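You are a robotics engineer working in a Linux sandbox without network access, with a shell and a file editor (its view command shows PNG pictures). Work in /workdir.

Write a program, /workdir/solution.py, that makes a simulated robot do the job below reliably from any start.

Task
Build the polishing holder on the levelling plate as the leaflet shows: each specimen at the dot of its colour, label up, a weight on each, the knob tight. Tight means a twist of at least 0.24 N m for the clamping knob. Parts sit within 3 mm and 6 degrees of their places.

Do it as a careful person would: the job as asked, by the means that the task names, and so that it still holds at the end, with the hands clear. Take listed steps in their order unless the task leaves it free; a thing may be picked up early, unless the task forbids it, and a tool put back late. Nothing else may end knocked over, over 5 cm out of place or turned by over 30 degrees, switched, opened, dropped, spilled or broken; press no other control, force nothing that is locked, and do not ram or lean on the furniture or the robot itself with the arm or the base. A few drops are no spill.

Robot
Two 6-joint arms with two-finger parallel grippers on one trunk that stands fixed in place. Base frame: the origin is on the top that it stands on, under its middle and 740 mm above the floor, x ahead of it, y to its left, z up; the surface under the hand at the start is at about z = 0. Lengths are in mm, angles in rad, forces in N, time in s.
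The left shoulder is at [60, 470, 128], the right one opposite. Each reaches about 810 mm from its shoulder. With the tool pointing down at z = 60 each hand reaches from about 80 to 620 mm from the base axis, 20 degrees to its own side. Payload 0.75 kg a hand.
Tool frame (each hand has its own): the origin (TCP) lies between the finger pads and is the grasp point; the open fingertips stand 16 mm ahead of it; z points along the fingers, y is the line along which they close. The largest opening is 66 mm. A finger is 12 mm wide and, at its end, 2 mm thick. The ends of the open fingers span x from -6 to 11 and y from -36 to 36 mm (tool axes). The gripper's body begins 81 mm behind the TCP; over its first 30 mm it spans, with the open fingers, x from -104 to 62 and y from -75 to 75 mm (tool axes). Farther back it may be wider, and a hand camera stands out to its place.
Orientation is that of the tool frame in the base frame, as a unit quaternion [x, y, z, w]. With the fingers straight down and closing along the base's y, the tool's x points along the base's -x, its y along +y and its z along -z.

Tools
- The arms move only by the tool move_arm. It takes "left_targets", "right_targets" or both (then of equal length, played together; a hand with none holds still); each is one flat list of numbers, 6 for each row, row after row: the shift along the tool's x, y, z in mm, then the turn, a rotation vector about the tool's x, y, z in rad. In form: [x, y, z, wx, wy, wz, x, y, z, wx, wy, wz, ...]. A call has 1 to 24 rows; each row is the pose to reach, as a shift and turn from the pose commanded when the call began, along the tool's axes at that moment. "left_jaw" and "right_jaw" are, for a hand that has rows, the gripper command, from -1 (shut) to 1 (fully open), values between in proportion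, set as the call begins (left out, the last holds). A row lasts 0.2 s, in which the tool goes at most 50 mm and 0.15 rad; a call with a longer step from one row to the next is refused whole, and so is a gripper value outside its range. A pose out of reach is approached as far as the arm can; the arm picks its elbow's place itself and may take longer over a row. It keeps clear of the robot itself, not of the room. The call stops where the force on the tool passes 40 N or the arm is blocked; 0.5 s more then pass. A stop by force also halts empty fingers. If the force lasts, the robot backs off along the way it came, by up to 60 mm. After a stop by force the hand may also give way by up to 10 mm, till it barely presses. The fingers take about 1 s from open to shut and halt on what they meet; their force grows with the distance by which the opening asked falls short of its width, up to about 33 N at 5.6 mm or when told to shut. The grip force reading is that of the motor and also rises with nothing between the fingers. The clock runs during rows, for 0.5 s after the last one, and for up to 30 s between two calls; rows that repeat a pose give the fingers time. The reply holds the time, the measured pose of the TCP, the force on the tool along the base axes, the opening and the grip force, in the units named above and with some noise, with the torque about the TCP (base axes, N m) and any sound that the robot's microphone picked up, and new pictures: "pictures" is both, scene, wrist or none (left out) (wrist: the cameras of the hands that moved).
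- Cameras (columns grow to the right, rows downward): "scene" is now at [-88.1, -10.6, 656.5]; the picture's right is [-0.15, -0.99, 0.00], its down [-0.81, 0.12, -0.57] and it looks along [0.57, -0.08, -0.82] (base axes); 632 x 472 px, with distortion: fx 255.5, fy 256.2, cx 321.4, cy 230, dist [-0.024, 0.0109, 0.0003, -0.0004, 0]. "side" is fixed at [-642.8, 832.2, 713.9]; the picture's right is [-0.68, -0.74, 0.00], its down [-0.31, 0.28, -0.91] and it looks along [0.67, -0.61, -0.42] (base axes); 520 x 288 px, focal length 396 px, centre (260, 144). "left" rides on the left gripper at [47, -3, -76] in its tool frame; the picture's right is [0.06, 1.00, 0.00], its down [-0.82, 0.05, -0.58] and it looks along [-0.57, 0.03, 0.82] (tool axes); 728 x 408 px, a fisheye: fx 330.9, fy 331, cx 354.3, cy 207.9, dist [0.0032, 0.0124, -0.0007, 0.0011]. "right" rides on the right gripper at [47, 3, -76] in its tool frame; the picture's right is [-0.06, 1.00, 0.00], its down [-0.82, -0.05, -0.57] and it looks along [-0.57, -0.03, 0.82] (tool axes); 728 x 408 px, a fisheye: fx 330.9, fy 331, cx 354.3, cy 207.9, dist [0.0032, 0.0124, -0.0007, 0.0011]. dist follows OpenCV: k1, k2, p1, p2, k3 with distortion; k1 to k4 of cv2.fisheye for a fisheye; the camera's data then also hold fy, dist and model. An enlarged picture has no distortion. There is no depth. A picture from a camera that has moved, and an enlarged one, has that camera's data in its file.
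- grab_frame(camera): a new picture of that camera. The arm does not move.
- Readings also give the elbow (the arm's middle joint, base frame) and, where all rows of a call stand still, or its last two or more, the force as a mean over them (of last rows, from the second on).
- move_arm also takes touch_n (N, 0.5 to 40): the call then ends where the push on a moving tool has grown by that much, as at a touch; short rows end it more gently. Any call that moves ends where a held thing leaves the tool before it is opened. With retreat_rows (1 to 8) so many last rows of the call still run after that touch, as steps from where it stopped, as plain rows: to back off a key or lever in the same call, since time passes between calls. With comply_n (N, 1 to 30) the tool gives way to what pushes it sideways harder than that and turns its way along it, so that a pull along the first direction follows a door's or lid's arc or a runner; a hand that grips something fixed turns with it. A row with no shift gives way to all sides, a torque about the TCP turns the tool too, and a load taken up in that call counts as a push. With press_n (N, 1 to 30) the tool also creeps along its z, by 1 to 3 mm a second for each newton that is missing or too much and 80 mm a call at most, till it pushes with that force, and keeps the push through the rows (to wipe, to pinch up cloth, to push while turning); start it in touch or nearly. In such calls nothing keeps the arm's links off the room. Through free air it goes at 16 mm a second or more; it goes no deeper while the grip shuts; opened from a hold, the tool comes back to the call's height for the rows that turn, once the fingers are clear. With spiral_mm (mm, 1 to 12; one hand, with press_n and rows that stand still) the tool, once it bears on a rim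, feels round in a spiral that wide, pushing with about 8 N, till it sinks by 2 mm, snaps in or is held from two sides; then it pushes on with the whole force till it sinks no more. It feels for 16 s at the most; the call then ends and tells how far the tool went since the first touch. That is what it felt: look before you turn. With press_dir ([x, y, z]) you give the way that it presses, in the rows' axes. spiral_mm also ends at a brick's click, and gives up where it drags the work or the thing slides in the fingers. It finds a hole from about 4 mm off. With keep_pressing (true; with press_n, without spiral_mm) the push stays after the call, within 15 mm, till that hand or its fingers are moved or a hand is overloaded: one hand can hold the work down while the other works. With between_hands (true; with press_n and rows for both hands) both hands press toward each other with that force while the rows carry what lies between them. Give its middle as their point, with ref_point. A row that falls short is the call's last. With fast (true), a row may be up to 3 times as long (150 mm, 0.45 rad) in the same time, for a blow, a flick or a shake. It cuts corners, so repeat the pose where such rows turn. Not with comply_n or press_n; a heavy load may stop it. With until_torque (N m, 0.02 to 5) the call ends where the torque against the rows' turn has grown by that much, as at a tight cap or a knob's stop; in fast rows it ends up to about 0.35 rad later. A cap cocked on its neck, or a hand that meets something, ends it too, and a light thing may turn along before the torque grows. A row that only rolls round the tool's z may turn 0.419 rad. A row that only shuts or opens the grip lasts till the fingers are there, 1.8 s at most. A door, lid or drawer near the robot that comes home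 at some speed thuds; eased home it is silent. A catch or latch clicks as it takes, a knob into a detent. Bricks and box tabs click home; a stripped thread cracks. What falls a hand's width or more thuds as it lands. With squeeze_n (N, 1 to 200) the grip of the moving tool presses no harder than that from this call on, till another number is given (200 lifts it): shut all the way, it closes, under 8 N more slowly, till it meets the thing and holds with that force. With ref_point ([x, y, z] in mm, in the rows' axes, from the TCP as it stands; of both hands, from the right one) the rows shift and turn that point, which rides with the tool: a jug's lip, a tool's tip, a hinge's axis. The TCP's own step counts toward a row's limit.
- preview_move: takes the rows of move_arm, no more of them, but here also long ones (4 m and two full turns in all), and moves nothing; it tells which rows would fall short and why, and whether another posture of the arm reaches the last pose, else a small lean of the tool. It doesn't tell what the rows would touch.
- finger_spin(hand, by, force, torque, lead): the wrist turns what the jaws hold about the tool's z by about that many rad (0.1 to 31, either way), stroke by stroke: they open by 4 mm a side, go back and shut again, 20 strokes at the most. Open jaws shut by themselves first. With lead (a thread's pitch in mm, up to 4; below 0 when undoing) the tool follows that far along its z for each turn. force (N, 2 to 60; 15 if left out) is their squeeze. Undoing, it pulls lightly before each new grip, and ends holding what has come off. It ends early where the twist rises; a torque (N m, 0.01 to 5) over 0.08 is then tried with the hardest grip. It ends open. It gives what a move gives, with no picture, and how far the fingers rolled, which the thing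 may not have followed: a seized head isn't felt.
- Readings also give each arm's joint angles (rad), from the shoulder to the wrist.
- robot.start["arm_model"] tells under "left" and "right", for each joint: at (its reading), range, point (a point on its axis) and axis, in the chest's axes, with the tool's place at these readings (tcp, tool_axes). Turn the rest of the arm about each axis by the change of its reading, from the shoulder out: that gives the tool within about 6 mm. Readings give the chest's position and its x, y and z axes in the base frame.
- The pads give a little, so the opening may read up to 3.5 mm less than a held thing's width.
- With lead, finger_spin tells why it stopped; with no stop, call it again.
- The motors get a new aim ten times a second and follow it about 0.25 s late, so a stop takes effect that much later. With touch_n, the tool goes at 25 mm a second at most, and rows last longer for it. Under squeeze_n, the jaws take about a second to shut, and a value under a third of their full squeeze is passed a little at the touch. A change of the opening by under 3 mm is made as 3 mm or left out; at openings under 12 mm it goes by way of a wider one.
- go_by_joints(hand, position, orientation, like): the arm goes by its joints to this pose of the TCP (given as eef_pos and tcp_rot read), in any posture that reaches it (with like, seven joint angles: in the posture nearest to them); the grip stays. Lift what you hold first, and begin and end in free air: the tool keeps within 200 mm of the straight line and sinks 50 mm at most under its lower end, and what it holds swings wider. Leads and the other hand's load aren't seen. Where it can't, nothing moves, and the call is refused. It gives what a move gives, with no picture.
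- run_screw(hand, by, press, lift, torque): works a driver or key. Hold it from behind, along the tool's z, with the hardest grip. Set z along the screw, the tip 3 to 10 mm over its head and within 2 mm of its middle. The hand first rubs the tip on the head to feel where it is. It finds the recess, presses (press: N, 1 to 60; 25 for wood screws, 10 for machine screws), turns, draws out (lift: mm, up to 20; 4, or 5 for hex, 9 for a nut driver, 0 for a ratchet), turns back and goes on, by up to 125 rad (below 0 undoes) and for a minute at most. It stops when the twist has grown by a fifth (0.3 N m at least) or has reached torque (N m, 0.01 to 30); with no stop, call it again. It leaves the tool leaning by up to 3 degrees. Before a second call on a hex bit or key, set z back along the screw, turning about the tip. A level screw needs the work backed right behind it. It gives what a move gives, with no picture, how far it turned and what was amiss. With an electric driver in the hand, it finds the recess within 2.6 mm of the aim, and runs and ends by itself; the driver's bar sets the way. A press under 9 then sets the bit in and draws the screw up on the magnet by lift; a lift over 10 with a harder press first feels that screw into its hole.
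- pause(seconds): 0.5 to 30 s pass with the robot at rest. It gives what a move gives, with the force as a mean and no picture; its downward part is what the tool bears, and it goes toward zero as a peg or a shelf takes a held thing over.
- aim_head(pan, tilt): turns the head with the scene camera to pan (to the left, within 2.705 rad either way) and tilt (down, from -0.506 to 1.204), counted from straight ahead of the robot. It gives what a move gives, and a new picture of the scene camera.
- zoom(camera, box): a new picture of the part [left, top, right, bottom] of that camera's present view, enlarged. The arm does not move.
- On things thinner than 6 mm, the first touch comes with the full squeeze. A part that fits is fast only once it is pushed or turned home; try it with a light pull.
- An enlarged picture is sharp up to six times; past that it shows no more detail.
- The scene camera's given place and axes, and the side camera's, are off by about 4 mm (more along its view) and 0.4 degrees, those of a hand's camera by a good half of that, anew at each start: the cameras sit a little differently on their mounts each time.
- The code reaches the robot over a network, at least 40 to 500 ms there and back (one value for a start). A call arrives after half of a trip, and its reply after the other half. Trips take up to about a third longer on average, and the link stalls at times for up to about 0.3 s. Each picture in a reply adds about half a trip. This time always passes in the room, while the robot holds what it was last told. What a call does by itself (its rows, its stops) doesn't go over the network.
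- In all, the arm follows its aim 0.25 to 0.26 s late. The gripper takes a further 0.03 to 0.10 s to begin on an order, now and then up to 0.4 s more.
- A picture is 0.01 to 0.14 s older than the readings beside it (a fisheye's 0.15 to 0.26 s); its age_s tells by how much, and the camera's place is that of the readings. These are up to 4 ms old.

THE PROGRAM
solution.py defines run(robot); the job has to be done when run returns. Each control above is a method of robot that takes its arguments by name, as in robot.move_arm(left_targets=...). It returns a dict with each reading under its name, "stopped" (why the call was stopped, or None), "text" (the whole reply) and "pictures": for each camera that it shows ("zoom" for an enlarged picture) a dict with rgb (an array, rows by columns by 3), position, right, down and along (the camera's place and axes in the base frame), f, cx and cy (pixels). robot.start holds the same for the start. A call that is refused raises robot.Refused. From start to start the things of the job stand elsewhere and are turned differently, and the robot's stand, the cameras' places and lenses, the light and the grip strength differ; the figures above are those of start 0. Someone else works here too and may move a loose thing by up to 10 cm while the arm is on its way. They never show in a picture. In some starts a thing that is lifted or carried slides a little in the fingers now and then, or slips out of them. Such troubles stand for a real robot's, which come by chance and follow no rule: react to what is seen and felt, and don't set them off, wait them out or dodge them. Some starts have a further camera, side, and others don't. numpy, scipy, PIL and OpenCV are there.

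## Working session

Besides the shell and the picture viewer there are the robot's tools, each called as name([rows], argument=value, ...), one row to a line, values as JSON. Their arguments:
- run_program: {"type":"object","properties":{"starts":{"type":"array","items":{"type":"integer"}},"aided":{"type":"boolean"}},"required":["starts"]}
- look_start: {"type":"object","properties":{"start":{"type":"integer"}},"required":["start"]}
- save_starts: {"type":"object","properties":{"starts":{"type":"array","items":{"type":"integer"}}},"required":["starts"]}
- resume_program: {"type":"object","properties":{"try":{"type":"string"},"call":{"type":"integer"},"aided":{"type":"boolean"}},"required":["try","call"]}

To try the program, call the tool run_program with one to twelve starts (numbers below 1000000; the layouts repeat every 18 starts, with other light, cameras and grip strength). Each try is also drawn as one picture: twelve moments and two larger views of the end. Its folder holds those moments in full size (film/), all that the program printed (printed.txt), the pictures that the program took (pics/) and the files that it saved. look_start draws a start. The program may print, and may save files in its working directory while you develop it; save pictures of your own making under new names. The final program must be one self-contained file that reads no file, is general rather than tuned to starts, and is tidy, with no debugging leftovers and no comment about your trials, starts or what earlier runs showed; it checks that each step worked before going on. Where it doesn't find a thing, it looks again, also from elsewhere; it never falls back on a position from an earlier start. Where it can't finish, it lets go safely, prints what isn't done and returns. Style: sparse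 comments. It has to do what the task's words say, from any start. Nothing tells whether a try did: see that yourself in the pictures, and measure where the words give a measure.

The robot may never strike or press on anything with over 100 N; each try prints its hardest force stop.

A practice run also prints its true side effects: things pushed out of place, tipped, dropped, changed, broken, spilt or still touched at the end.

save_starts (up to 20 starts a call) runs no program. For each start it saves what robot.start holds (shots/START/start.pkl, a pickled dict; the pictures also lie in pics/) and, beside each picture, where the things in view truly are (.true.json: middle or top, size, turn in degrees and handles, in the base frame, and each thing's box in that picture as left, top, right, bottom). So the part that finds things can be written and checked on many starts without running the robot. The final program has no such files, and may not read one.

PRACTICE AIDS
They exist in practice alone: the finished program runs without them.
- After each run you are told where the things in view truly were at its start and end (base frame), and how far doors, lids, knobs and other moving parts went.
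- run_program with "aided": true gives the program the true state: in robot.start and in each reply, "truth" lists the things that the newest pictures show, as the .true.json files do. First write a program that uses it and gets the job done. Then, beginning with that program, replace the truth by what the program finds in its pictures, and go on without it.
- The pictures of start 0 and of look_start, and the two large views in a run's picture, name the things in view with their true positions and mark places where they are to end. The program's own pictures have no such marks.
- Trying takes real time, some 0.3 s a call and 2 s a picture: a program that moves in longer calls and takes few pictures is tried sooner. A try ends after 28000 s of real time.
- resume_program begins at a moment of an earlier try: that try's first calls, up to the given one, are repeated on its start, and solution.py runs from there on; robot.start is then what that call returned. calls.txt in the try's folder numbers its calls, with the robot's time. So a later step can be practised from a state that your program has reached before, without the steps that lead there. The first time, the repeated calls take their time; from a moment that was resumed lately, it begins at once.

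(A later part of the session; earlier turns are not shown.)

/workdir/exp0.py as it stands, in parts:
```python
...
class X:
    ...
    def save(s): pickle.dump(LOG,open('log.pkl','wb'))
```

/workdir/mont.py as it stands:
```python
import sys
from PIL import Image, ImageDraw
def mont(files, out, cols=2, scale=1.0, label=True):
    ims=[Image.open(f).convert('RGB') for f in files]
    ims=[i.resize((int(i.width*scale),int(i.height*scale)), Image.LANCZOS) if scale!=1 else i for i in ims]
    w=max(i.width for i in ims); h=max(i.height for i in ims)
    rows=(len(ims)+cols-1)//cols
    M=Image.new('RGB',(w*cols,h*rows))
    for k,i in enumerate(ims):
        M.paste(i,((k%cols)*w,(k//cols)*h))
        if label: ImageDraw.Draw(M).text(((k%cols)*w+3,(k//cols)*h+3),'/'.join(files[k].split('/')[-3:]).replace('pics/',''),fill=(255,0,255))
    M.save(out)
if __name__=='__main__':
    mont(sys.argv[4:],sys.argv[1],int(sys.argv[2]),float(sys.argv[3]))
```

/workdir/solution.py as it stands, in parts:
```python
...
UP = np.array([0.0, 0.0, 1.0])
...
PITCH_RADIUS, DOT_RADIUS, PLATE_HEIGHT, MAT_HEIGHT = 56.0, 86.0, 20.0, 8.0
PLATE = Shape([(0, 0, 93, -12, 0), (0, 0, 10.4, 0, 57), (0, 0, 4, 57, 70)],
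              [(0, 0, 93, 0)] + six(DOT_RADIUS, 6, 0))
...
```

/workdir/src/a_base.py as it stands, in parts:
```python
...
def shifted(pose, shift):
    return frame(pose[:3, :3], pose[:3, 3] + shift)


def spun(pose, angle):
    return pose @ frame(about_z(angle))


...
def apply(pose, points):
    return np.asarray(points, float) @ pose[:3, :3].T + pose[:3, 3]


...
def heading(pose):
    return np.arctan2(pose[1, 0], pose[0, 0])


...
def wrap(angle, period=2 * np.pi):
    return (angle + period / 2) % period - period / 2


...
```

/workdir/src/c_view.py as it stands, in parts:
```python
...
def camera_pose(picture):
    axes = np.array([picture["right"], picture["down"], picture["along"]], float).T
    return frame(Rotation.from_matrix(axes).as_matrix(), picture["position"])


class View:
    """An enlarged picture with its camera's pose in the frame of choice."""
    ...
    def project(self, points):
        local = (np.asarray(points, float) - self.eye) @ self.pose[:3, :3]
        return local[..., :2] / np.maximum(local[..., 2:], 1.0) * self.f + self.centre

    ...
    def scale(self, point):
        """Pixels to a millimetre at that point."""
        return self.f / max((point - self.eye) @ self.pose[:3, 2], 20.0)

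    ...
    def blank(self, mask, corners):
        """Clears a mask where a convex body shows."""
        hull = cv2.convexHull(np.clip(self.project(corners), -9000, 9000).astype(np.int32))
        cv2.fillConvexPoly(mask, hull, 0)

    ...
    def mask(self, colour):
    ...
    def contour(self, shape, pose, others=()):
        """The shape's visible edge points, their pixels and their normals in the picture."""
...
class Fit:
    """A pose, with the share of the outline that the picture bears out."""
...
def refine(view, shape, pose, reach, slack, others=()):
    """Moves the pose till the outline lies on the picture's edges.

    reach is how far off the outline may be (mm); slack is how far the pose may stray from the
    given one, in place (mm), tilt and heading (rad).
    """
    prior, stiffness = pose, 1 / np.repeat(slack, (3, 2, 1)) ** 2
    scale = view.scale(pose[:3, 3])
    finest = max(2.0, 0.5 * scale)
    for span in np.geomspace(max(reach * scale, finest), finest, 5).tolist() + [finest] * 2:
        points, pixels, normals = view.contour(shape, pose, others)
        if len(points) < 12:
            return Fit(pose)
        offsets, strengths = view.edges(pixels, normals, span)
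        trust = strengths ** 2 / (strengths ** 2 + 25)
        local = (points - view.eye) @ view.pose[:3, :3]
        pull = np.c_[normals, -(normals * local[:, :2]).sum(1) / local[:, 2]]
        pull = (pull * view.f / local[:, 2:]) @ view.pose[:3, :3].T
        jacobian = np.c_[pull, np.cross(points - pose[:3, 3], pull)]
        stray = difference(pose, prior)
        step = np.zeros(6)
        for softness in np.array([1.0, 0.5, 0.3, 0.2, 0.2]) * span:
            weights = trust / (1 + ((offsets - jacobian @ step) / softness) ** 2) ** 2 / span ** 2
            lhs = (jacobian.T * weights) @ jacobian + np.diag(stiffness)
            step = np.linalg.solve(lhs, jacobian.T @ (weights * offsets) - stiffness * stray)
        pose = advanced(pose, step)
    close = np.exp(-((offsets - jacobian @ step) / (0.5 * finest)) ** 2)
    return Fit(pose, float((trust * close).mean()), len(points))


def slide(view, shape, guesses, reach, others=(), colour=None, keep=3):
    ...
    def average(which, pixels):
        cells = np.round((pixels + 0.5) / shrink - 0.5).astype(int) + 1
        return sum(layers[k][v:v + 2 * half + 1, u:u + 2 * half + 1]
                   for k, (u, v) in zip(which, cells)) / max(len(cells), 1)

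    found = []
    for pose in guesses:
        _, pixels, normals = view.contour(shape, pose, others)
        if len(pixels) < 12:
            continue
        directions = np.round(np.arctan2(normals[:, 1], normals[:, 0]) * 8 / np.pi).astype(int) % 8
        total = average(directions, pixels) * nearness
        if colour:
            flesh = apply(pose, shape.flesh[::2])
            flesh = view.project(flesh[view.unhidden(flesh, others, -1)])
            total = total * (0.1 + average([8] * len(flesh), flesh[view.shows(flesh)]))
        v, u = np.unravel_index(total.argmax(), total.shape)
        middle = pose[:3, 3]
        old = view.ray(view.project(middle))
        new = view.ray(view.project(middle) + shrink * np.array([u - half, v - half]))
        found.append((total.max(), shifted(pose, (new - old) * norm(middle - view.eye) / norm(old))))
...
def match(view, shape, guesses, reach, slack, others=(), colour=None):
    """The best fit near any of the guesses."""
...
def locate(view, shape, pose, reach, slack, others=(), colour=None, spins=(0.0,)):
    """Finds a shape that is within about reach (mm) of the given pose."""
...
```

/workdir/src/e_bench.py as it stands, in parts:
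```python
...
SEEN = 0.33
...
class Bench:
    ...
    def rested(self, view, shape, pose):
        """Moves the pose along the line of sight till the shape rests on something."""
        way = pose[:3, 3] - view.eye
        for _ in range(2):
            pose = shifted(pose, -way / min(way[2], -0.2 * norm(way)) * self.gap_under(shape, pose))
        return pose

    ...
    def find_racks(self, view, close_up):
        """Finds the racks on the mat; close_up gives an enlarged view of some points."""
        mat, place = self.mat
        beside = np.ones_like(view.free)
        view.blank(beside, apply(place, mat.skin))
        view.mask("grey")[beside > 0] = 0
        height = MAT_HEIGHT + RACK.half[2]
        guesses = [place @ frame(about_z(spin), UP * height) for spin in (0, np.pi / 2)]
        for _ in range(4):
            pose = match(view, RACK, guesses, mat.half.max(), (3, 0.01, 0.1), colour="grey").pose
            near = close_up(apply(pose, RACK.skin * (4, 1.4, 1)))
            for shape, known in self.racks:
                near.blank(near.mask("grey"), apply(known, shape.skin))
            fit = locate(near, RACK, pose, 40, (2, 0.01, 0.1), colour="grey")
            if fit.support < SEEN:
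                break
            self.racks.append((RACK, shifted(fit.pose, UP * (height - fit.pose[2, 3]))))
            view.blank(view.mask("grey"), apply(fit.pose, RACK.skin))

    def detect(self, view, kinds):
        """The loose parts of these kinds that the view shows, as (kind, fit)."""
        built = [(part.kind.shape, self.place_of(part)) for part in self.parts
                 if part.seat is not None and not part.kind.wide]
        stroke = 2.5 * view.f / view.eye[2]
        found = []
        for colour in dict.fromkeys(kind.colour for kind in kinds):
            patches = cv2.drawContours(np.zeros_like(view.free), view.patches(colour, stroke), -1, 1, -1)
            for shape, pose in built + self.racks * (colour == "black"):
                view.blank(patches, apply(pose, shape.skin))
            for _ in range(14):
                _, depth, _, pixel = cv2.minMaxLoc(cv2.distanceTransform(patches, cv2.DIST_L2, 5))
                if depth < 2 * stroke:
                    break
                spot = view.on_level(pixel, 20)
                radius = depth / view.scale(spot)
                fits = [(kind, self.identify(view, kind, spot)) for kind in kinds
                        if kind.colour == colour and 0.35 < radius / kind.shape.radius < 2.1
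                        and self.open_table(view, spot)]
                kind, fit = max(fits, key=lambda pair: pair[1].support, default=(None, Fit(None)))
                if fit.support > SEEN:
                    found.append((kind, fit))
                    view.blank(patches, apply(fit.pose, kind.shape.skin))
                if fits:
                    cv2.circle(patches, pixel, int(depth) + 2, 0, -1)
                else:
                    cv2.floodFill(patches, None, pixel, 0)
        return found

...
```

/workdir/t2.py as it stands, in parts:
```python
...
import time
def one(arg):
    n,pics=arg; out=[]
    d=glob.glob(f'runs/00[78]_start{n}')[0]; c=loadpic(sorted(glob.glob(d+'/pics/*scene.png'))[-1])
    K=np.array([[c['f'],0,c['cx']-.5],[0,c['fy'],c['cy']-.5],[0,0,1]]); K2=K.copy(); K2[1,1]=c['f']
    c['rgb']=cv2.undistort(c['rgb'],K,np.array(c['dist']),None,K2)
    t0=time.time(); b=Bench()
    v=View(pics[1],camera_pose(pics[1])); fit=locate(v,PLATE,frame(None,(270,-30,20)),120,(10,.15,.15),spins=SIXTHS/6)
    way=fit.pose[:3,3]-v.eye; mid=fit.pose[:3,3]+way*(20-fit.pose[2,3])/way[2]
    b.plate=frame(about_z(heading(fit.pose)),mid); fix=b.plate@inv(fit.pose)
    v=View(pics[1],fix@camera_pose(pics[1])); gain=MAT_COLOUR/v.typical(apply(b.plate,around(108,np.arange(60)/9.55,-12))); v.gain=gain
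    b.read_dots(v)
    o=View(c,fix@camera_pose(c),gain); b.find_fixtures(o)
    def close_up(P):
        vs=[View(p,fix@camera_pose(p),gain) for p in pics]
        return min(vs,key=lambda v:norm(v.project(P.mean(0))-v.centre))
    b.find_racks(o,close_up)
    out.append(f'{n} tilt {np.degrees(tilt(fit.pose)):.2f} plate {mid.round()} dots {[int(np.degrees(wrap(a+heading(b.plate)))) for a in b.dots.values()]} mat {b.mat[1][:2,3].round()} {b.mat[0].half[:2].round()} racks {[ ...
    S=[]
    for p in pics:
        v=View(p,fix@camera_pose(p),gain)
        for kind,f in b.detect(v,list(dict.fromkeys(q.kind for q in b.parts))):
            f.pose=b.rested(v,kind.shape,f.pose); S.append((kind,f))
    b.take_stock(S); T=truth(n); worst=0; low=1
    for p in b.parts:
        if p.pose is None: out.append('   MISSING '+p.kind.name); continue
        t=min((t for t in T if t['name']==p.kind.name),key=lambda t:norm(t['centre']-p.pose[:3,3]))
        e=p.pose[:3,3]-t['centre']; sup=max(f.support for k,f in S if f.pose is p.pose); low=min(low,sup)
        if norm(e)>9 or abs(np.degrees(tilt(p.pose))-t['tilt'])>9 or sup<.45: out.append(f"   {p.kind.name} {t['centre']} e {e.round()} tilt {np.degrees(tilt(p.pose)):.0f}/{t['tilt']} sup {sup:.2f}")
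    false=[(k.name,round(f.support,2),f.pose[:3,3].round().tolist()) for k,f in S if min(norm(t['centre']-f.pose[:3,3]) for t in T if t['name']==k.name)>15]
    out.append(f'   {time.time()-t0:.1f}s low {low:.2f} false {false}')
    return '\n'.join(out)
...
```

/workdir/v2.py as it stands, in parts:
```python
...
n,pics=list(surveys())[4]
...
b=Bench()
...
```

View /workdir/v/a.png

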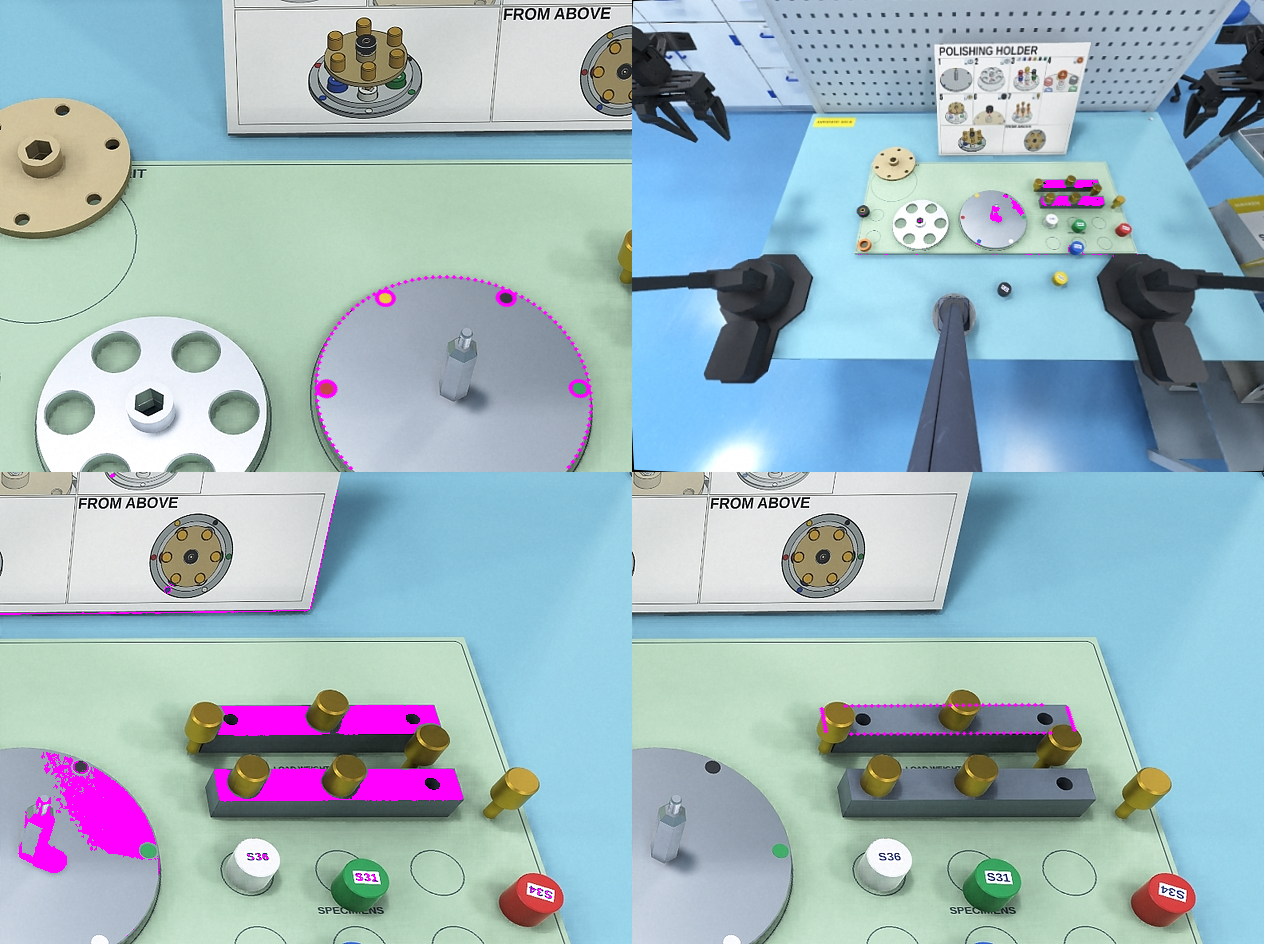

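```bash
cd /workdir && python3 - <<'E'
p='src/e_bench.py'; s=open(p).read()
a=s.index('        height = MAT_HEIGHT + RACK.half[2]'); b=s.index('    def detect(')
s=s[:a]+'''        guesses = [spun(shifted(place, UP * MAT_HEIGHT), spin) for spin in (0, np.pi / 2)]
        for _ in range(4):
            fit = match(view, RACK, guesses, mat.half.max(), (3, 0.01, 0.1), colour="grey")
            pose = self.rested(view, RACK, fit.pose)
            near = close_up(apply(pose, RACK.skin * (4, 1.4, 1)))
            for shape, known in self.racks:
                near.blank(near.mask("grey"), apply(known, shape.skin))
            fit = locate(near, RACK, pose, 40, (2, 0.01, 0.1), colour="grey")
            if fit.support < SEEN:
                break
            self.racks.append((RACK, self.rested(near, RACK, fit.pose)))
            view.blank(view.mask("grey"), apply(fit.pose, RACK.skin))

'''+s[b:]
open(p,'w').write(s)
p='t2.py'; s=open(p).read()
s=s.replace("round(f.support,2),f.pose","round(float(f.support),2),f.pose").replace("dots {[int(np.degrees(wrap(a+heading(b.plate)))) for a in b.dots.values()]} ","").replace("l[0].half[1].round()","int(l[0].half[1])")
s=s.replace("e=p.pose[:3,3]-t['centre'];","e=p.pose[:3,3]-t['centre']-np.r_[mid[0]-270,0,0];")
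open(p,'w').write(s)
E
time python3 t2.py
```

```text
28 tilt 0.37 plate [ 268. -106.   20.] mat [ 317. -107.] [377. 156.] racks [] leaf [([524.0, -126.0], 228)]
   load weight [320.0, -340.0, 32.0] e [14. -7. -1.] tilt 179/0 sup 0.50
   15.9s low 0.46 false [('white specimen', 0.33, [330.0, -106.0, 40.0]), ('clamping knob', 0.36, [360.0, -342.0, 27.0]), ('clamping knob', 0.35, [359.0, -383.0, 24.0]), ('clamping knob', 0.33, [297.0, -341.0, 27.0]), ('clamping knob', 0.35, [297.0, -362.0, 27.0]), ('clamping knob', 0.34, [296.0, -282.0, 27.0])]
31 tilt 0.61 plate [265.  -9.  20.] mat [316.  -9.] [377. 158.] racks [] leaf [([530.0, -20.0], 228)]
   load weight [380.0, -240.0, 32.0] e [ 3.  0. -0.] tilt 13/0 sup 0.60
   load weight [320.0, -240.0, 32.0] e [13. -6. -1.] tilt 179/0 sup 0.60
   load weight [320.0, -170.0, 32.0] e [14. -5. -1.] tilt 179/0 sup 0.58
   load weight [512.0, -314.0, 12.0] e [-3.  3.  0.] tilt 90/90 sup 0.41
   17.2s low 0.41 false [('clamping knob', 0.36, [355.0, -294.0, 24.0]), ('clamping knob', 0.4, [356.0, -196.0, 24.0])]
33 tilt 0.36 plate [268. -14.  20.] mat [321. -16.] [375. 158.] racks [] leaf [([504.0, 1.0], 226)]
   load weight [320.0, -240.0, 32.0] e [ 15. -13.  -1.] tilt 180/0 sup 0.61
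   load weight [320.0, -310.0, 32.0] e [ 15. -15.  -1.] tilt 180/0 sup 0.60
   load weight [380.0, -310.0, 32.0] e [ 3. -6. -0.] tilt 14/0 sup 0.57
   14.8s low 0.48 false [('clamping knob', 0.35, [358.0, -171.0, 24.0]), ('clamping knob', 0.34, [358.0, -285.0, 24.0]), ('clamping knob', 0.33, [298.0, -175.0, 27.0]), ('load weight', 0.6, [332.0, -325.0, 31.0]), ('load weight', 0.61, [333.0, -253.0, 31.0])]
34 tilt 0.62 plate [269. -11.  20.] mat [318. -12.] [157. 376.] racks [] leaf [([518.0, -6.0], 228)]
   load weight [320.0, -170.0, 32.0] e [14. -7. -1.] tilt 179/0 sup 0.62
   load weight [320.0, -240.0, 32.0] e [15. -9. -1.] tilt 179/0 sup 0.50
   20.2s low 0.50 false [('clamping knob', 0.36, [361.0, -233.0, 23.0]), ('clamping knob', 0.34, [361.0, -273.0, 24.0]), ('clamping knob', 0.38, [361.0, -302.0, 24.0]), ('clamping knob', 0.43, [361.0, -196.0, 24.0]), ('load weight', 0.5, [334.0, -249.0, 31.0]), ('load weight', 0.48, [334.0, -177.0, 31.0]), ('white specimen', 0.36, [218.0, 180.0, 26.0]), ('clamping knob', 0.36, [361.0, -184.0, 24.0]), ('clamping knob', 0.4, [361.0, -200.0, 24.0]), ('clamping knob', 0.44, [361.0, -224.0, 24.0]), ('load weight', 0.48, [334.0, -177.0, 31.0]), ('clamping knob', 0.34, [304.0, -164.0, 24.0]), ('yellow specimen', 0.37, [340.0, -248.0, 20.0]), ('clamping knob', 0.35, [302.0, -239.0, 24.0]), ('clamping knob', 0.33, [299.0, -206.0, 27.0])]
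18 tilt 0.41 plate [ 262. -111.   20.] mat [ 311. -116.] [374. 155.] racks [] leaf [([516.0, -164.0], 226)]
   load weight [320.0, -270.0, 32.0] e [ 16. -11.  -1.] tilt 179/0 sup 0.57
   15.2s low 0.50 false [('clamping knob', 0.39, [354.0, -349.0, 24.0]), ('clamping knob', 0.4, [354.0, -376.0, 24.0]), ('clamping knob', 0.34, [354.0, -291.0, 24.0]), ('clamping knob', 0.33, [352.0, -271.0, 27.0]), ('clamping knob', 0.46, [354.0, -327.0, 24.0]), ('clamping knob', 0.39, [354.0, -390.0, 24.0]), ('clamping knob', 0.37, [295.0, -349.0, 24.0]), ('load weight', 0.49, [328.0, -354.0, 31.0])]
19 tilt 0.23 plate [ 276. -107.   20.] mat [ 325. -108.] [375. 156.] racks [] leaf [([525.0, -114.0], 224)]
   load weight [320.0, -270.0, 32.0] e [15. -6. -1.] tilt 179/0 sup 0.48
   14.2s low 0.46 false [('clamping knob', 0.37, [367.0, -358.0, 23.0]), ('clamping knob', 0.42, [367.0, -317.0, 23.0]), ('clamping knob', 0.45, [367.0, -385.0, 23.0]), ('clamping knob', 0.44, [367.0, -305.0, 23.0]), ('load weight', 0.48, [340.0, -276.0, 31.0]), ('clamping knob', 0.34, [306.0, -364.0, 27.0])]
20 tilt 0.61 plate [266. -15.  20.] mat [315. -17.] [377. 154.] racks [] leaf [([511.0, -37.0], 225)]
   load weight [320.0, -240.0, 32.0] e [ 14. -13.  -1.] tilt 179/0 sup 0.58
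   load weight [320.0, -170.0, 32.0] e [ 13. -10.  -1.] tilt 180/0 sup 0.58
   load weight [320.0, -310.0, 32.0] e [ 1. -6. -0.] tilt 12/0 sup 0.56
   19.1s low 0.46 false [('clamping knob', 0.35, [356.0, -232.0, 24.0]), ('clamping knob', 0.33, [356.0, -293.0, 24.0]), ('load weight', 0.49, [329.0, -252.0, 31.0]), ('clamping knob', 0.44, [356.0, -217.0, 23.0]), ('load weight', 0.54, [330.0, -325.0, 31.0]), ('load weight', 0.58, [330.0, -253.0, 31.0])]
21 tilt 0.59 plate [270. -60.  20.] mat [320. -63.] [157. 376.] racks [] leaf [([523.0, -61.0], 226)]
   guide disc [494.0, 270.0, 18.0] e [-12.  -4.   2.] tilt 2/6 sup 0.47
   load weight [380.0, -290.0, 32.0] e [ 5. -1. -0.] tilt 14/0 sup 0.58
   load weight [320.0, -220.0, 32.0] e [16. -8. -1.] tilt 179/0 sup 0.51
   17.0s low 0.47 false [('clamping knob', 0.35, [362.0, -252.0, 24.0]), ('clamping knob', 0.41, [363.0, -328.0, 23.0]), ('clamping knob', 0.39, [363.0, -360.0, 23.0]), ('load weight', 0.51, [335.0, -228.0, 31.0]), ('load weight', 0.46, [335.0, -227.0, 31.0]), ('clamping knob', 0.34, [304.0, -278.0, 24.0]), ('clamping knob', 0.35, [302.0, -322.0, 27.0]), ('clamping knob', 0.34, [301.0, -357.0, 27.0]), ('yellow specimen', 0.36, [334.0, -299.0, 24.0]), ('yellow specimen', 0.36, [341.0, -227.0, 20.0]), ('clamping knob', 0.34, [303.0, -223.0, 24.0])]
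23 tilt 0.53 plate [275. -10.  20.] mat [324. -11.] [375. 155.] racks [] leaf [([523.0, -12.0], 220)]
   clamping knob [277.0, 376.0, 15.0] e [  85. -588.    8.] tilt 53/35 sup 0.46
   load weight [408.0, -192.0, 31.0] e [ 4. -0.  0.] tilt 16/0 sup 0.57
   load weight [320.0, -240.0, 32.0] e [15. -7. -1.] tilt 178/0 sup 0.49
   load weight [320.0, -170.0, 32.0] e [15. -6. -1.] tilt 179/0 sup 0.47
   14.7s low 0.46 false [('clamping knob', 0.33, [367.0, -293.0, 23.0]), ('clamping knob', 0.46, [367.0, -212.0, 23.0]), ('clamping knob', 0.33, [367.0, -310.0, 23.0]), ('load weight', 0.49, [340.0, -247.0, 31.0]), ('clamping knob', 0.38, [367.0, -213.0, 23.0]), ('clamping knob', 0.38, [364.0, -224.0, 27.0]), ('clamping knob', 0.36, [367.0, -200.0, 23.0]), ('load weight', 0.47, [340.0, -176.0, 31.0]), ('black specimen', 0.44, [274.0, 369.0, 26.0]), ('clamping knob', 0.36, [310.0, -163.0, 24.0]), ('black specimen', 0.34, [320.0, -166.0, 25.0]), ('black specimen', 0.52, [274.0, 369.0, 26.0])]
24 tilt 0.64 plate [267. -10.  20.] mat [317. -11.] [156. 374.] racks [] leaf [([512.0, -28.0], 207)]
   load weight [320.0, -240.0, 32.0] e [17. -7. -1.] tilt 180/0 sup 0.60
   16.6s low 0.56 false [('clamping knob', 0.34, [357.0, -278.0, 27.0]), ('clamping knob', 0.34, [359.0, -212.0, 23.0]), ('clamping knob', 0.34, [357.0, -310.0, 27.0]), ('clamping knob', 0.35, [360.0, -229.0, 23.0]), ('black specimen', 0.34, [305.0, -161.0, 28.0]), ('load weight', 0.6, [334.0, -247.0, 31.0]), ('black specimen', 0.33, [305.0, -158.0, 28.0])]
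25 tilt 0.56 plate [271.  41.  20.] mat [321.  34.] [378. 156.] racks [] leaf [([523.0, 15.0], 226)]
   load weight [320.0, -190.0, 32.0] e [16. -7. -1.] tilt 179/0 sup 0.49
   load weight [320.0, -120.0, 32.0] e [16. -4. -1.] tilt 180/0 sup 0.45
   19.5s low 0.45 false [('clamping knob', 0.33, [363.0, -116.0, 23.0]), ('clamping knob', 0.41, [364.0, -172.0, 23.0]), ('clamping knob', 0.36, [363.0, -147.0, 23.0]), ('clamping knob', 0.37, [363.0, -232.0, 24.0]), ('clamping knob', 0.36, [361.0, -257.0, 27.0]), ('load weight', 0.45, [337.0, -124.0, 31.0]), ('load weight', 0.47, [337.0, -197.0, 31.0]), ('clamping knob', 0.38, [364.0, -151.0, 23.0]), ('clamping knob', 0.43, [363.0, -175.0, 23.0]), ('load weight', 0.49, [337.0, -197.0, 31.0]), ('load weight', 0.43, [337.0, -124.0, 31.0]), ('yellow specimen', 0.36, [335.0, -189.0, 28.0])]
real	1m35.327s
user	3m3.132s
sys	0m0.447s
```

```bash
cd /workdir && grep -n "find_racks" -A3 t2.py | head; grep -n "o=View" t2.py
```

```text
18:    b.find_racks(o,close_up)
19-    out.append(f'{n} tilt {np.degrees(tilt(fit.pose)):.2f} plate {mid.round()} mat {b.mat[1][:2,3].round()} {b.mat[0].half[:2].round()} racks {[r[1][:2,3].round().tolist() for r in b.racks]} leaf {[(l[1][:2,3].round().tolist(),int(l[0].half[1])) for l in b.leaflet]}')
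20-    S=[]
21-    for p in pics:
14:    o=View(c,fix@camera_pose(c),gain); b.find_fixtures(o)
```

```bash
cd /workdir && sed -n 1,14p v2.py > v3.py && cat >> v3.py <<'E'
import inspect
_m=match
def match(*a,**k):
    f=_m(*a,**k); print(f.pose[:3,3],np.degrees(heading(f.pose)),f.support); return f
t=View(pics[0],fix@camera_pose(pics[0]),gain)
b.find_racks(o,lambda P:t); print(b.racks)
E
sed -i '/^for dot/d' v3.py; grep -c find_fixtures v3.py; python3 v3.py; sed -n '/def find_racks/,/def detect/p' src/e_bench.py
```

```text
1
[1.02 1.   0.97] 29.914919425742077
[(<dev.Block object at 0x7f7effb83380>, array([[  -1.  ,    0.  ,   -0.  ,  373.12],
       [  -0.  ,   -1.  ,    0.  , -340.92],
       [  -0.  ,    0.  ,    1.  ,   19.01],
       [   0.  ,    0.  ,    0.  ,    1.  ]])), (<dev.Block object at 0x7f7effb83380>, array([[  -1.  ,    0.  ,    0.  ,  312.92],
       [  -0.  ,   -1.  ,   -0.  , -344.12],
       [   0.  ,   -0.  ,    1.  ,   19.06],
       [   0.  ,    0.  ,    0.  ,    1.  ]]))]
    def find_racks(self, view, close_up):
        """Finds the racks on the mat; close_up gives an enlarged view of some points."""
        mat, place = self.mat
        beside = np.ones_like(view.free)
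        view.blank(beside, apply(place, mat.skin))
        view.mask("grey")[beside > 0] = 0
        guesses = [spun(shifted(place, UP * MAT_HEIGHT), spin) for spin in (0, np.pi / 2)]
        for _ in range(4):
            fit = match(view, RACK, guesses, mat.half.max(), (3, 0.01, 0.1), colour="grey")
            pose = self.rested(view, RACK, fit.pose)
            near = close_up(apply(pose, RACK.skin * (4, 1.4, 1)))
            for shape, known in self.racks:
                near.blank(near.mask("grey"), apply(known, shape.skin))
            fit = locate(near, RACK, pose, 40, (2, 0.01, 0.1), colour="grey")
            if fit.support < SEEN:
                break
            self.racks.append((RACK, self.rested(near, RACK, fit.pose)))
            view.blank(view.mask("grey"), apply(fit.pose, RACK.skin))

    def detect(self, view, kinds):
```

```bash
cd /workdir && sed -i 's/-v.centre))/-[316,236]))/; s/false {false}/false {len(false)} {sorted(false,key=lambda f:-f[1])[:2]}/' t2.py && time python3 t2.py
```

```text
28 tilt 0.37 plate [ 268. -106.   20.] mat [ 317. -107.] [377. 156.] racks [[378.0, -335.0], [319.0, -339.0]] leaf [([524.0, -126.0], 228)]
   load weight [380.0, -340.0, 32.0] e [  8.  -3. -12.] tilt 90/0 sup 0.94
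   load weight [320.0, -340.0, 32.0] e [  8.  -0. -12.] tilt 90/0 sup 0.81
   load weight [280.0, -293.0, 20.0] e [-6.  9.  8.] tilt 114/90 sup 0.42
   10.0s low 0.42 false 1 [('white specimen', 0.33, [330.0, -106.0, 40.0])]
31 tilt 0.61 plate [265.  -9.  20.] mat [316.  -9.] [377. 158.] racks [[375.0, -236.0], [315.0, -237.0]] leaf [([530.0, -20.0], 228)]
   load weight [380.0, -240.0, 32.0] e [  7.  -2. -12.] tilt 90/0 sup 0.84
   load weight [512.0, -314.0, 12.0] e [-3.  3.  0.] tilt 90/90 sup 0.41
   9.9s low 0.41 false 0 []
33 tilt 0.36 plate [268. -14.  20.] mat [321. -16.] [375. 158.] racks [[379.0, -243.0], [317.0, -243.0]] leaf [([504.0, 1.0], 226)]
   load weight [320.0, -310.0, 32.0] e [ 23. -21. -12.] tilt 90/0 sup 0.86
   9.4s low 0.60 false 1 [('load weight', 0.86, [340.0, -331.0, 20.0])]
34 tilt 0.62 plate [269. -11.  20.] mat [318. -12.] [157. 376.] racks [[381.0, -239.0], [320.0, -239.0]] leaf [([518.0, -6.0], 228)]
   load weight [320.0, -170.0, 32.0] e [ 25. -11. -12.] tilt 90/0 sup 0.83
   10.5s low 0.62 false 3 [('load weight', 0.83, [343.0, -181.0, 20.0]), ('yellow specimen', 0.53, [331.0, -248.0, 24.0])]
18 tilt 0.41 plate [ 262. -111.   20.] mat [ 311. -116.] [374. 155.] racks [[373.0, -341.0], [313.0, -344.0]] leaf [([516.0, -164.0], 226)]
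   load weight [380.0, -340.0, 32.0] e [  8.  -9. -12.] tilt 90/0 sup 0.96
   10.2s low 0.62 false 0 []
19 tilt 0.23 plate [ 276. -107.   20.] mat [ 325. -108.] [375. 156.] racks [[387.0, -334.0]] leaf [([525.0, -114.0], 224)]
   load weight [380.0, -410.0, 32.0] e [ 10.  -3. -12.] tilt 90/0 sup 0.84
   load weight [320.0, -270.0, 32.0] e [15. -6. -1.] tilt 179/0 sup 0.48
   11.9s low 0.48 false 3 [('load weight', 0.84, [396.0, -413.0, 20.0]), ('load weight', 0.48, [340.0, -276.0, 31.0])]
20 tilt 0.61 plate [266. -15.  20.] mat [315. -17.] [377. 154.] racks [[375.0, -242.0]] leaf [([511.0, -37.0], 225)]
   load weight [380.0, -170.0, 32.0] e [  7.  -6. -12.] tilt 90/0 sup 0.80
   load weight [320.0, -240.0, 32.0] e [ 14. -13.  -1.] tilt 179/0 sup 0.58
   load weight [320.0, -170.0, 32.0] e [ 13. -10.  -1.] tilt 180/0 sup 0.58
   load weight [320.0, -310.0, 32.0] e [ 1. -6. -0.] tilt 12/0 sup 0.56
   14.5s low 0.56 false 3 [('load weight', 0.58, [330.0, -253.0, 31.0]), ('load weight', 0.54, [330.0, -325.0, 31.0])]
21 tilt 0.59 plate [270. -60.  20.] mat [320. -63.] [157. 376.] racks [[381.0, -288.0], [321.0, -288.0]] leaf [([523.0, -61.0], 226)]
   guide disc [494.0, 270.0, 18.0] e [-12.  -4.   2.] tilt 2/6 sup 0.47
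   load weight [380.0, -290.0, 32.0] e [  9.  -6. -12.] tilt 90/0 sup 0.97
   8.8s low 0.47 false 3 [('load weight', 0.97, [389.0, -296.0, 20.0]), ('yellow specimen', 0.77, [333.0, -231.0, 20.0])]
23 tilt 0.53 plate [275. -10.  20.] mat [324. -11.] [375. 155.] racks [[386.0, -237.0], [326.0, -238.0]] leaf [([523.0, -12.0], 220)]
   MISSING clamping knob
   9.5s low 0.54 false 2 [('black specimen', 0.52, [274.0, 369.0, 26.0]), ('black specimen', 0.44, [274.0, 369.0, 26.0])]
24 tilt 0.64 plate [267. -10.  20.] mat [317. -11.] [156. 374.] racks [[379.0, -236.0], [318.0, -237.0]] leaf [([512.0, -28.0], 207)]
   10.8s low 0.56 false 0 []
25 tilt 0.56 plate [271.  41.  20.] mat [321.  34.] [378. 156.] racks [[383.0, -189.0], [322.0, -189.0]] leaf [([523.0, 15.0], 226)]
   12.9s low 0.60 false 1 [('yellow specimen', 0.43, [331.0, -191.0, 25.0])]
real	1m3.646s
user	1m58.735s
sys	0m0.470s
```

```bash
cd /workdir && python3 - <<'E'
p='src/c_view.py'; s=open(p).read()
s=s.replace('''    return Fit(pose, float((trust * close).mean()), len(points))''','''    whole = len(view.contour(shape, pose)[0]) if others else 0
    return Fit(pose, float(trust @ close / np.sqrt(len(points) * max(whole, len(points)))), len(points))''')
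s=s.replace('''        total = average(directions, pixels) * nearness
''','''        total = average(directions, pixels) * nearness * len(pixels) ** 0.3
''')
open(p,'w').write(s)
p='src/e_bench.py'; s=open(p).read()
s=s.replace('''        view.mask("grey")[beside > 0] = 0
''','''        view.mask("grey")[beside > 0] = 0
        view.blank(view.mask("grey"), apply(self.plate, PLATE.skin))
''')
s=s.replace('''            if fit.support < SEEN:
                break
            self.racks.append((RACK, self.rested(near, RACK, fit.pose)))
''','''            if fit.support > SEEN:
                self.racks.append((RACK, self.rested(near, RACK, fit.pose)))
''')
open(p,'w').write(s)
p='t2.py'; s=open(p).read()
s=s.replace("f.pose=b.rested(v,kind.shape,f.pose);","f.view=v; f.raw=f.pose; f.pose=b.rested(v,kind.shape,f.pose);")
s=s.replace("""out.append(f"   {p.kind.name} {t['centre']}""","""crop(S,p,n); out.append(f"   {p.kind.name} {t['centre']}""")
s=s.replace("def one(arg):","""def crop(S,p,n):
    f=[f for k,f in S if f.pose is p.pose][0]; v=f.view; u=v.project(f.raw[:3,3]); h=int(max(50,1.3*p.kind.shape.radius*v.scale(f.raw[:3,3]))); k=130/h
    M=np.array([[k,0,130-k*u[0]],[0,k,130-k*u[1]]]); im=cv2.warpAffine(v.rgb,M,(260,260),flags=cv2.INTER_CUBIC)
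    for q in v.contour(p.kind.shape,f.raw)[1]: cv2.circle(im,tuple(int(a) for a in M@np.r_[q,1]),1,(255,0,255),-1)
    cv2.putText(im,f'{n} {f.support:.2f}',(2,14),0,.5,(255,0,0)); Image.fromarray(im).save(f'v/bad_{n}_{int(p.pose[0,3])}.png')
def one(arg):""")
open(p,'w').write(s)
E
rm -f v/bad_*; time python3 t2.py; python3 mont.py v/a.png 5 1 v/bad_*
```

```text
28 tilt 0.37 plate [ 268. -106.   20.] mat [ 317. -107.] [377. 156.] racks [[378.0, -335.0], [319.0, -339.0]] leaf [([524.0, -126.0], 228)]
   load weight [280.0, -293.0, 20.0] e [-6.  9.  8.] tilt 114/90 sup 0.42
   11.2s low 0.42 false 1 [('white specimen', 0.33, [330.0, -106.0, 40.0])]
31 tilt 0.61 plate [265.  -9.  20.] mat [316.  -9.] [377. 158.] racks [[375.0, -236.0], [315.0, -237.0]] leaf [([530.0, -20.0], 228)]
   load weight [512.0, -314.0, 12.0] e [-3.  3.  0.] tilt 90/90 sup 0.41
   12.2s low 0.41 false 0 []
33 tilt 0.36 plate [268. -14.  20.] mat [321. -16.] [375. 158.] racks [[379.0, -243.0], [317.0, -243.0]] leaf [([504.0, 1.0], 226)]
   load weight [472.0, -137.0, 20.0] e [-3. -4.  0.] tilt 90/90 sup 0.35
   10.7s low 0.35 false 0 []
34 tilt 0.62 plate [269. -11.  20.] mat [318. -12.] [157. 376.] racks [[381.0, -239.0], [320.0, -239.0]] leaf [([518.0, -6.0], 228)]
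   13.2s low 0.57 false 1 [('white specimen', 0.36, [218.0, 180.0, 26.0])]
18 tilt 0.41 plate [ 262. -111.   20.] mat [ 311. -116.] [374. 155.] racks [[373.0, -341.0], [313.0, -344.0]] leaf [([516.0, -164.0], 226)]
   10.5s low 0.58 false 0 []
19 tilt 0.23 plate [ 276. -107.   20.] mat [ 325. -108.] [375. 156.] racks [[387.0, -334.0]] leaf [([525.0, -114.0], 224)]
   load weight [320.0, -270.0, 32.0] e [15. -6. -1.] tilt 179/0 sup 0.48
   10.6s low 0.48 false 2 [('load weight', 0.48, [340.0, -276.0, 31.0]), ('clamping knob', 0.34, [306.0, -364.0, 27.0])]
20 tilt 0.61 plate [266. -15.  20.] mat [315. -17.] [377. 154.] racks [[375.0, -242.0]] leaf [([511.0, -37.0], 225)]
   load weight [320.0, -240.0, 32.0] e [ 14. -13.  -1.] tilt 179/0 sup 0.58
   load weight [320.0, -170.0, 32.0] e [ 13. -10.  -1.] tilt 180/0 sup 0.58
   load weight [320.0, -310.0, 32.0] e [ 1. -6. -0.] tilt 12/0 sup 0.56
   13.9s low 0.56 false 3 [('load weight', 0.58, [330.0, -253.0, 31.0]), ('load weight', 0.54, [330.0, -325.0, 31.0])]
21 tilt 0.59 plate [270. -60.  20.] mat [320. -63.] [157. 376.] racks [[381.0, -288.0], [321.0, -288.0]] leaf [([523.0, -61.0], 226)]
   guide disc [494.0, 270.0, 18.0] e [-12.  -4.   2.] tilt 2/6 sup 0.47
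   8.4s low 0.47 false 0 []
23 tilt 0.53 plate [275. -10.  20.] mat [324. -11.] [375. 155.] racks [[386.0, -237.0], [326.0, -238.0]] leaf [([523.0, -12.0], 220)]
   MISSING clamping knob
   9.4s low 0.52 false 2 [('black specimen', 0.52, [274.0, 369.0, 26.0]), ('black specimen', 0.44, [274.0, 369.0, 26.0])]
24 tilt 0.64 plate [267. -10.  20.] mat [317. -11.] [156. 374.] racks [[379.0, -236.0], [318.0, -237.0]] leaf [([512.0, -28.0], 207)]
   11.1s low 0.56 false 0 []
25 tilt 0.56 plate [271.  41.  20.] mat [321.  34.] [378. 156.] racks [[383.0, -189.0], [322.0, -189.0]] leaf [([523.0, 15.0], 226)]
   13.6s low 0.45 false 0 []
real	1m6.395s
user	2m5.070s
sys	0m0.561s
```

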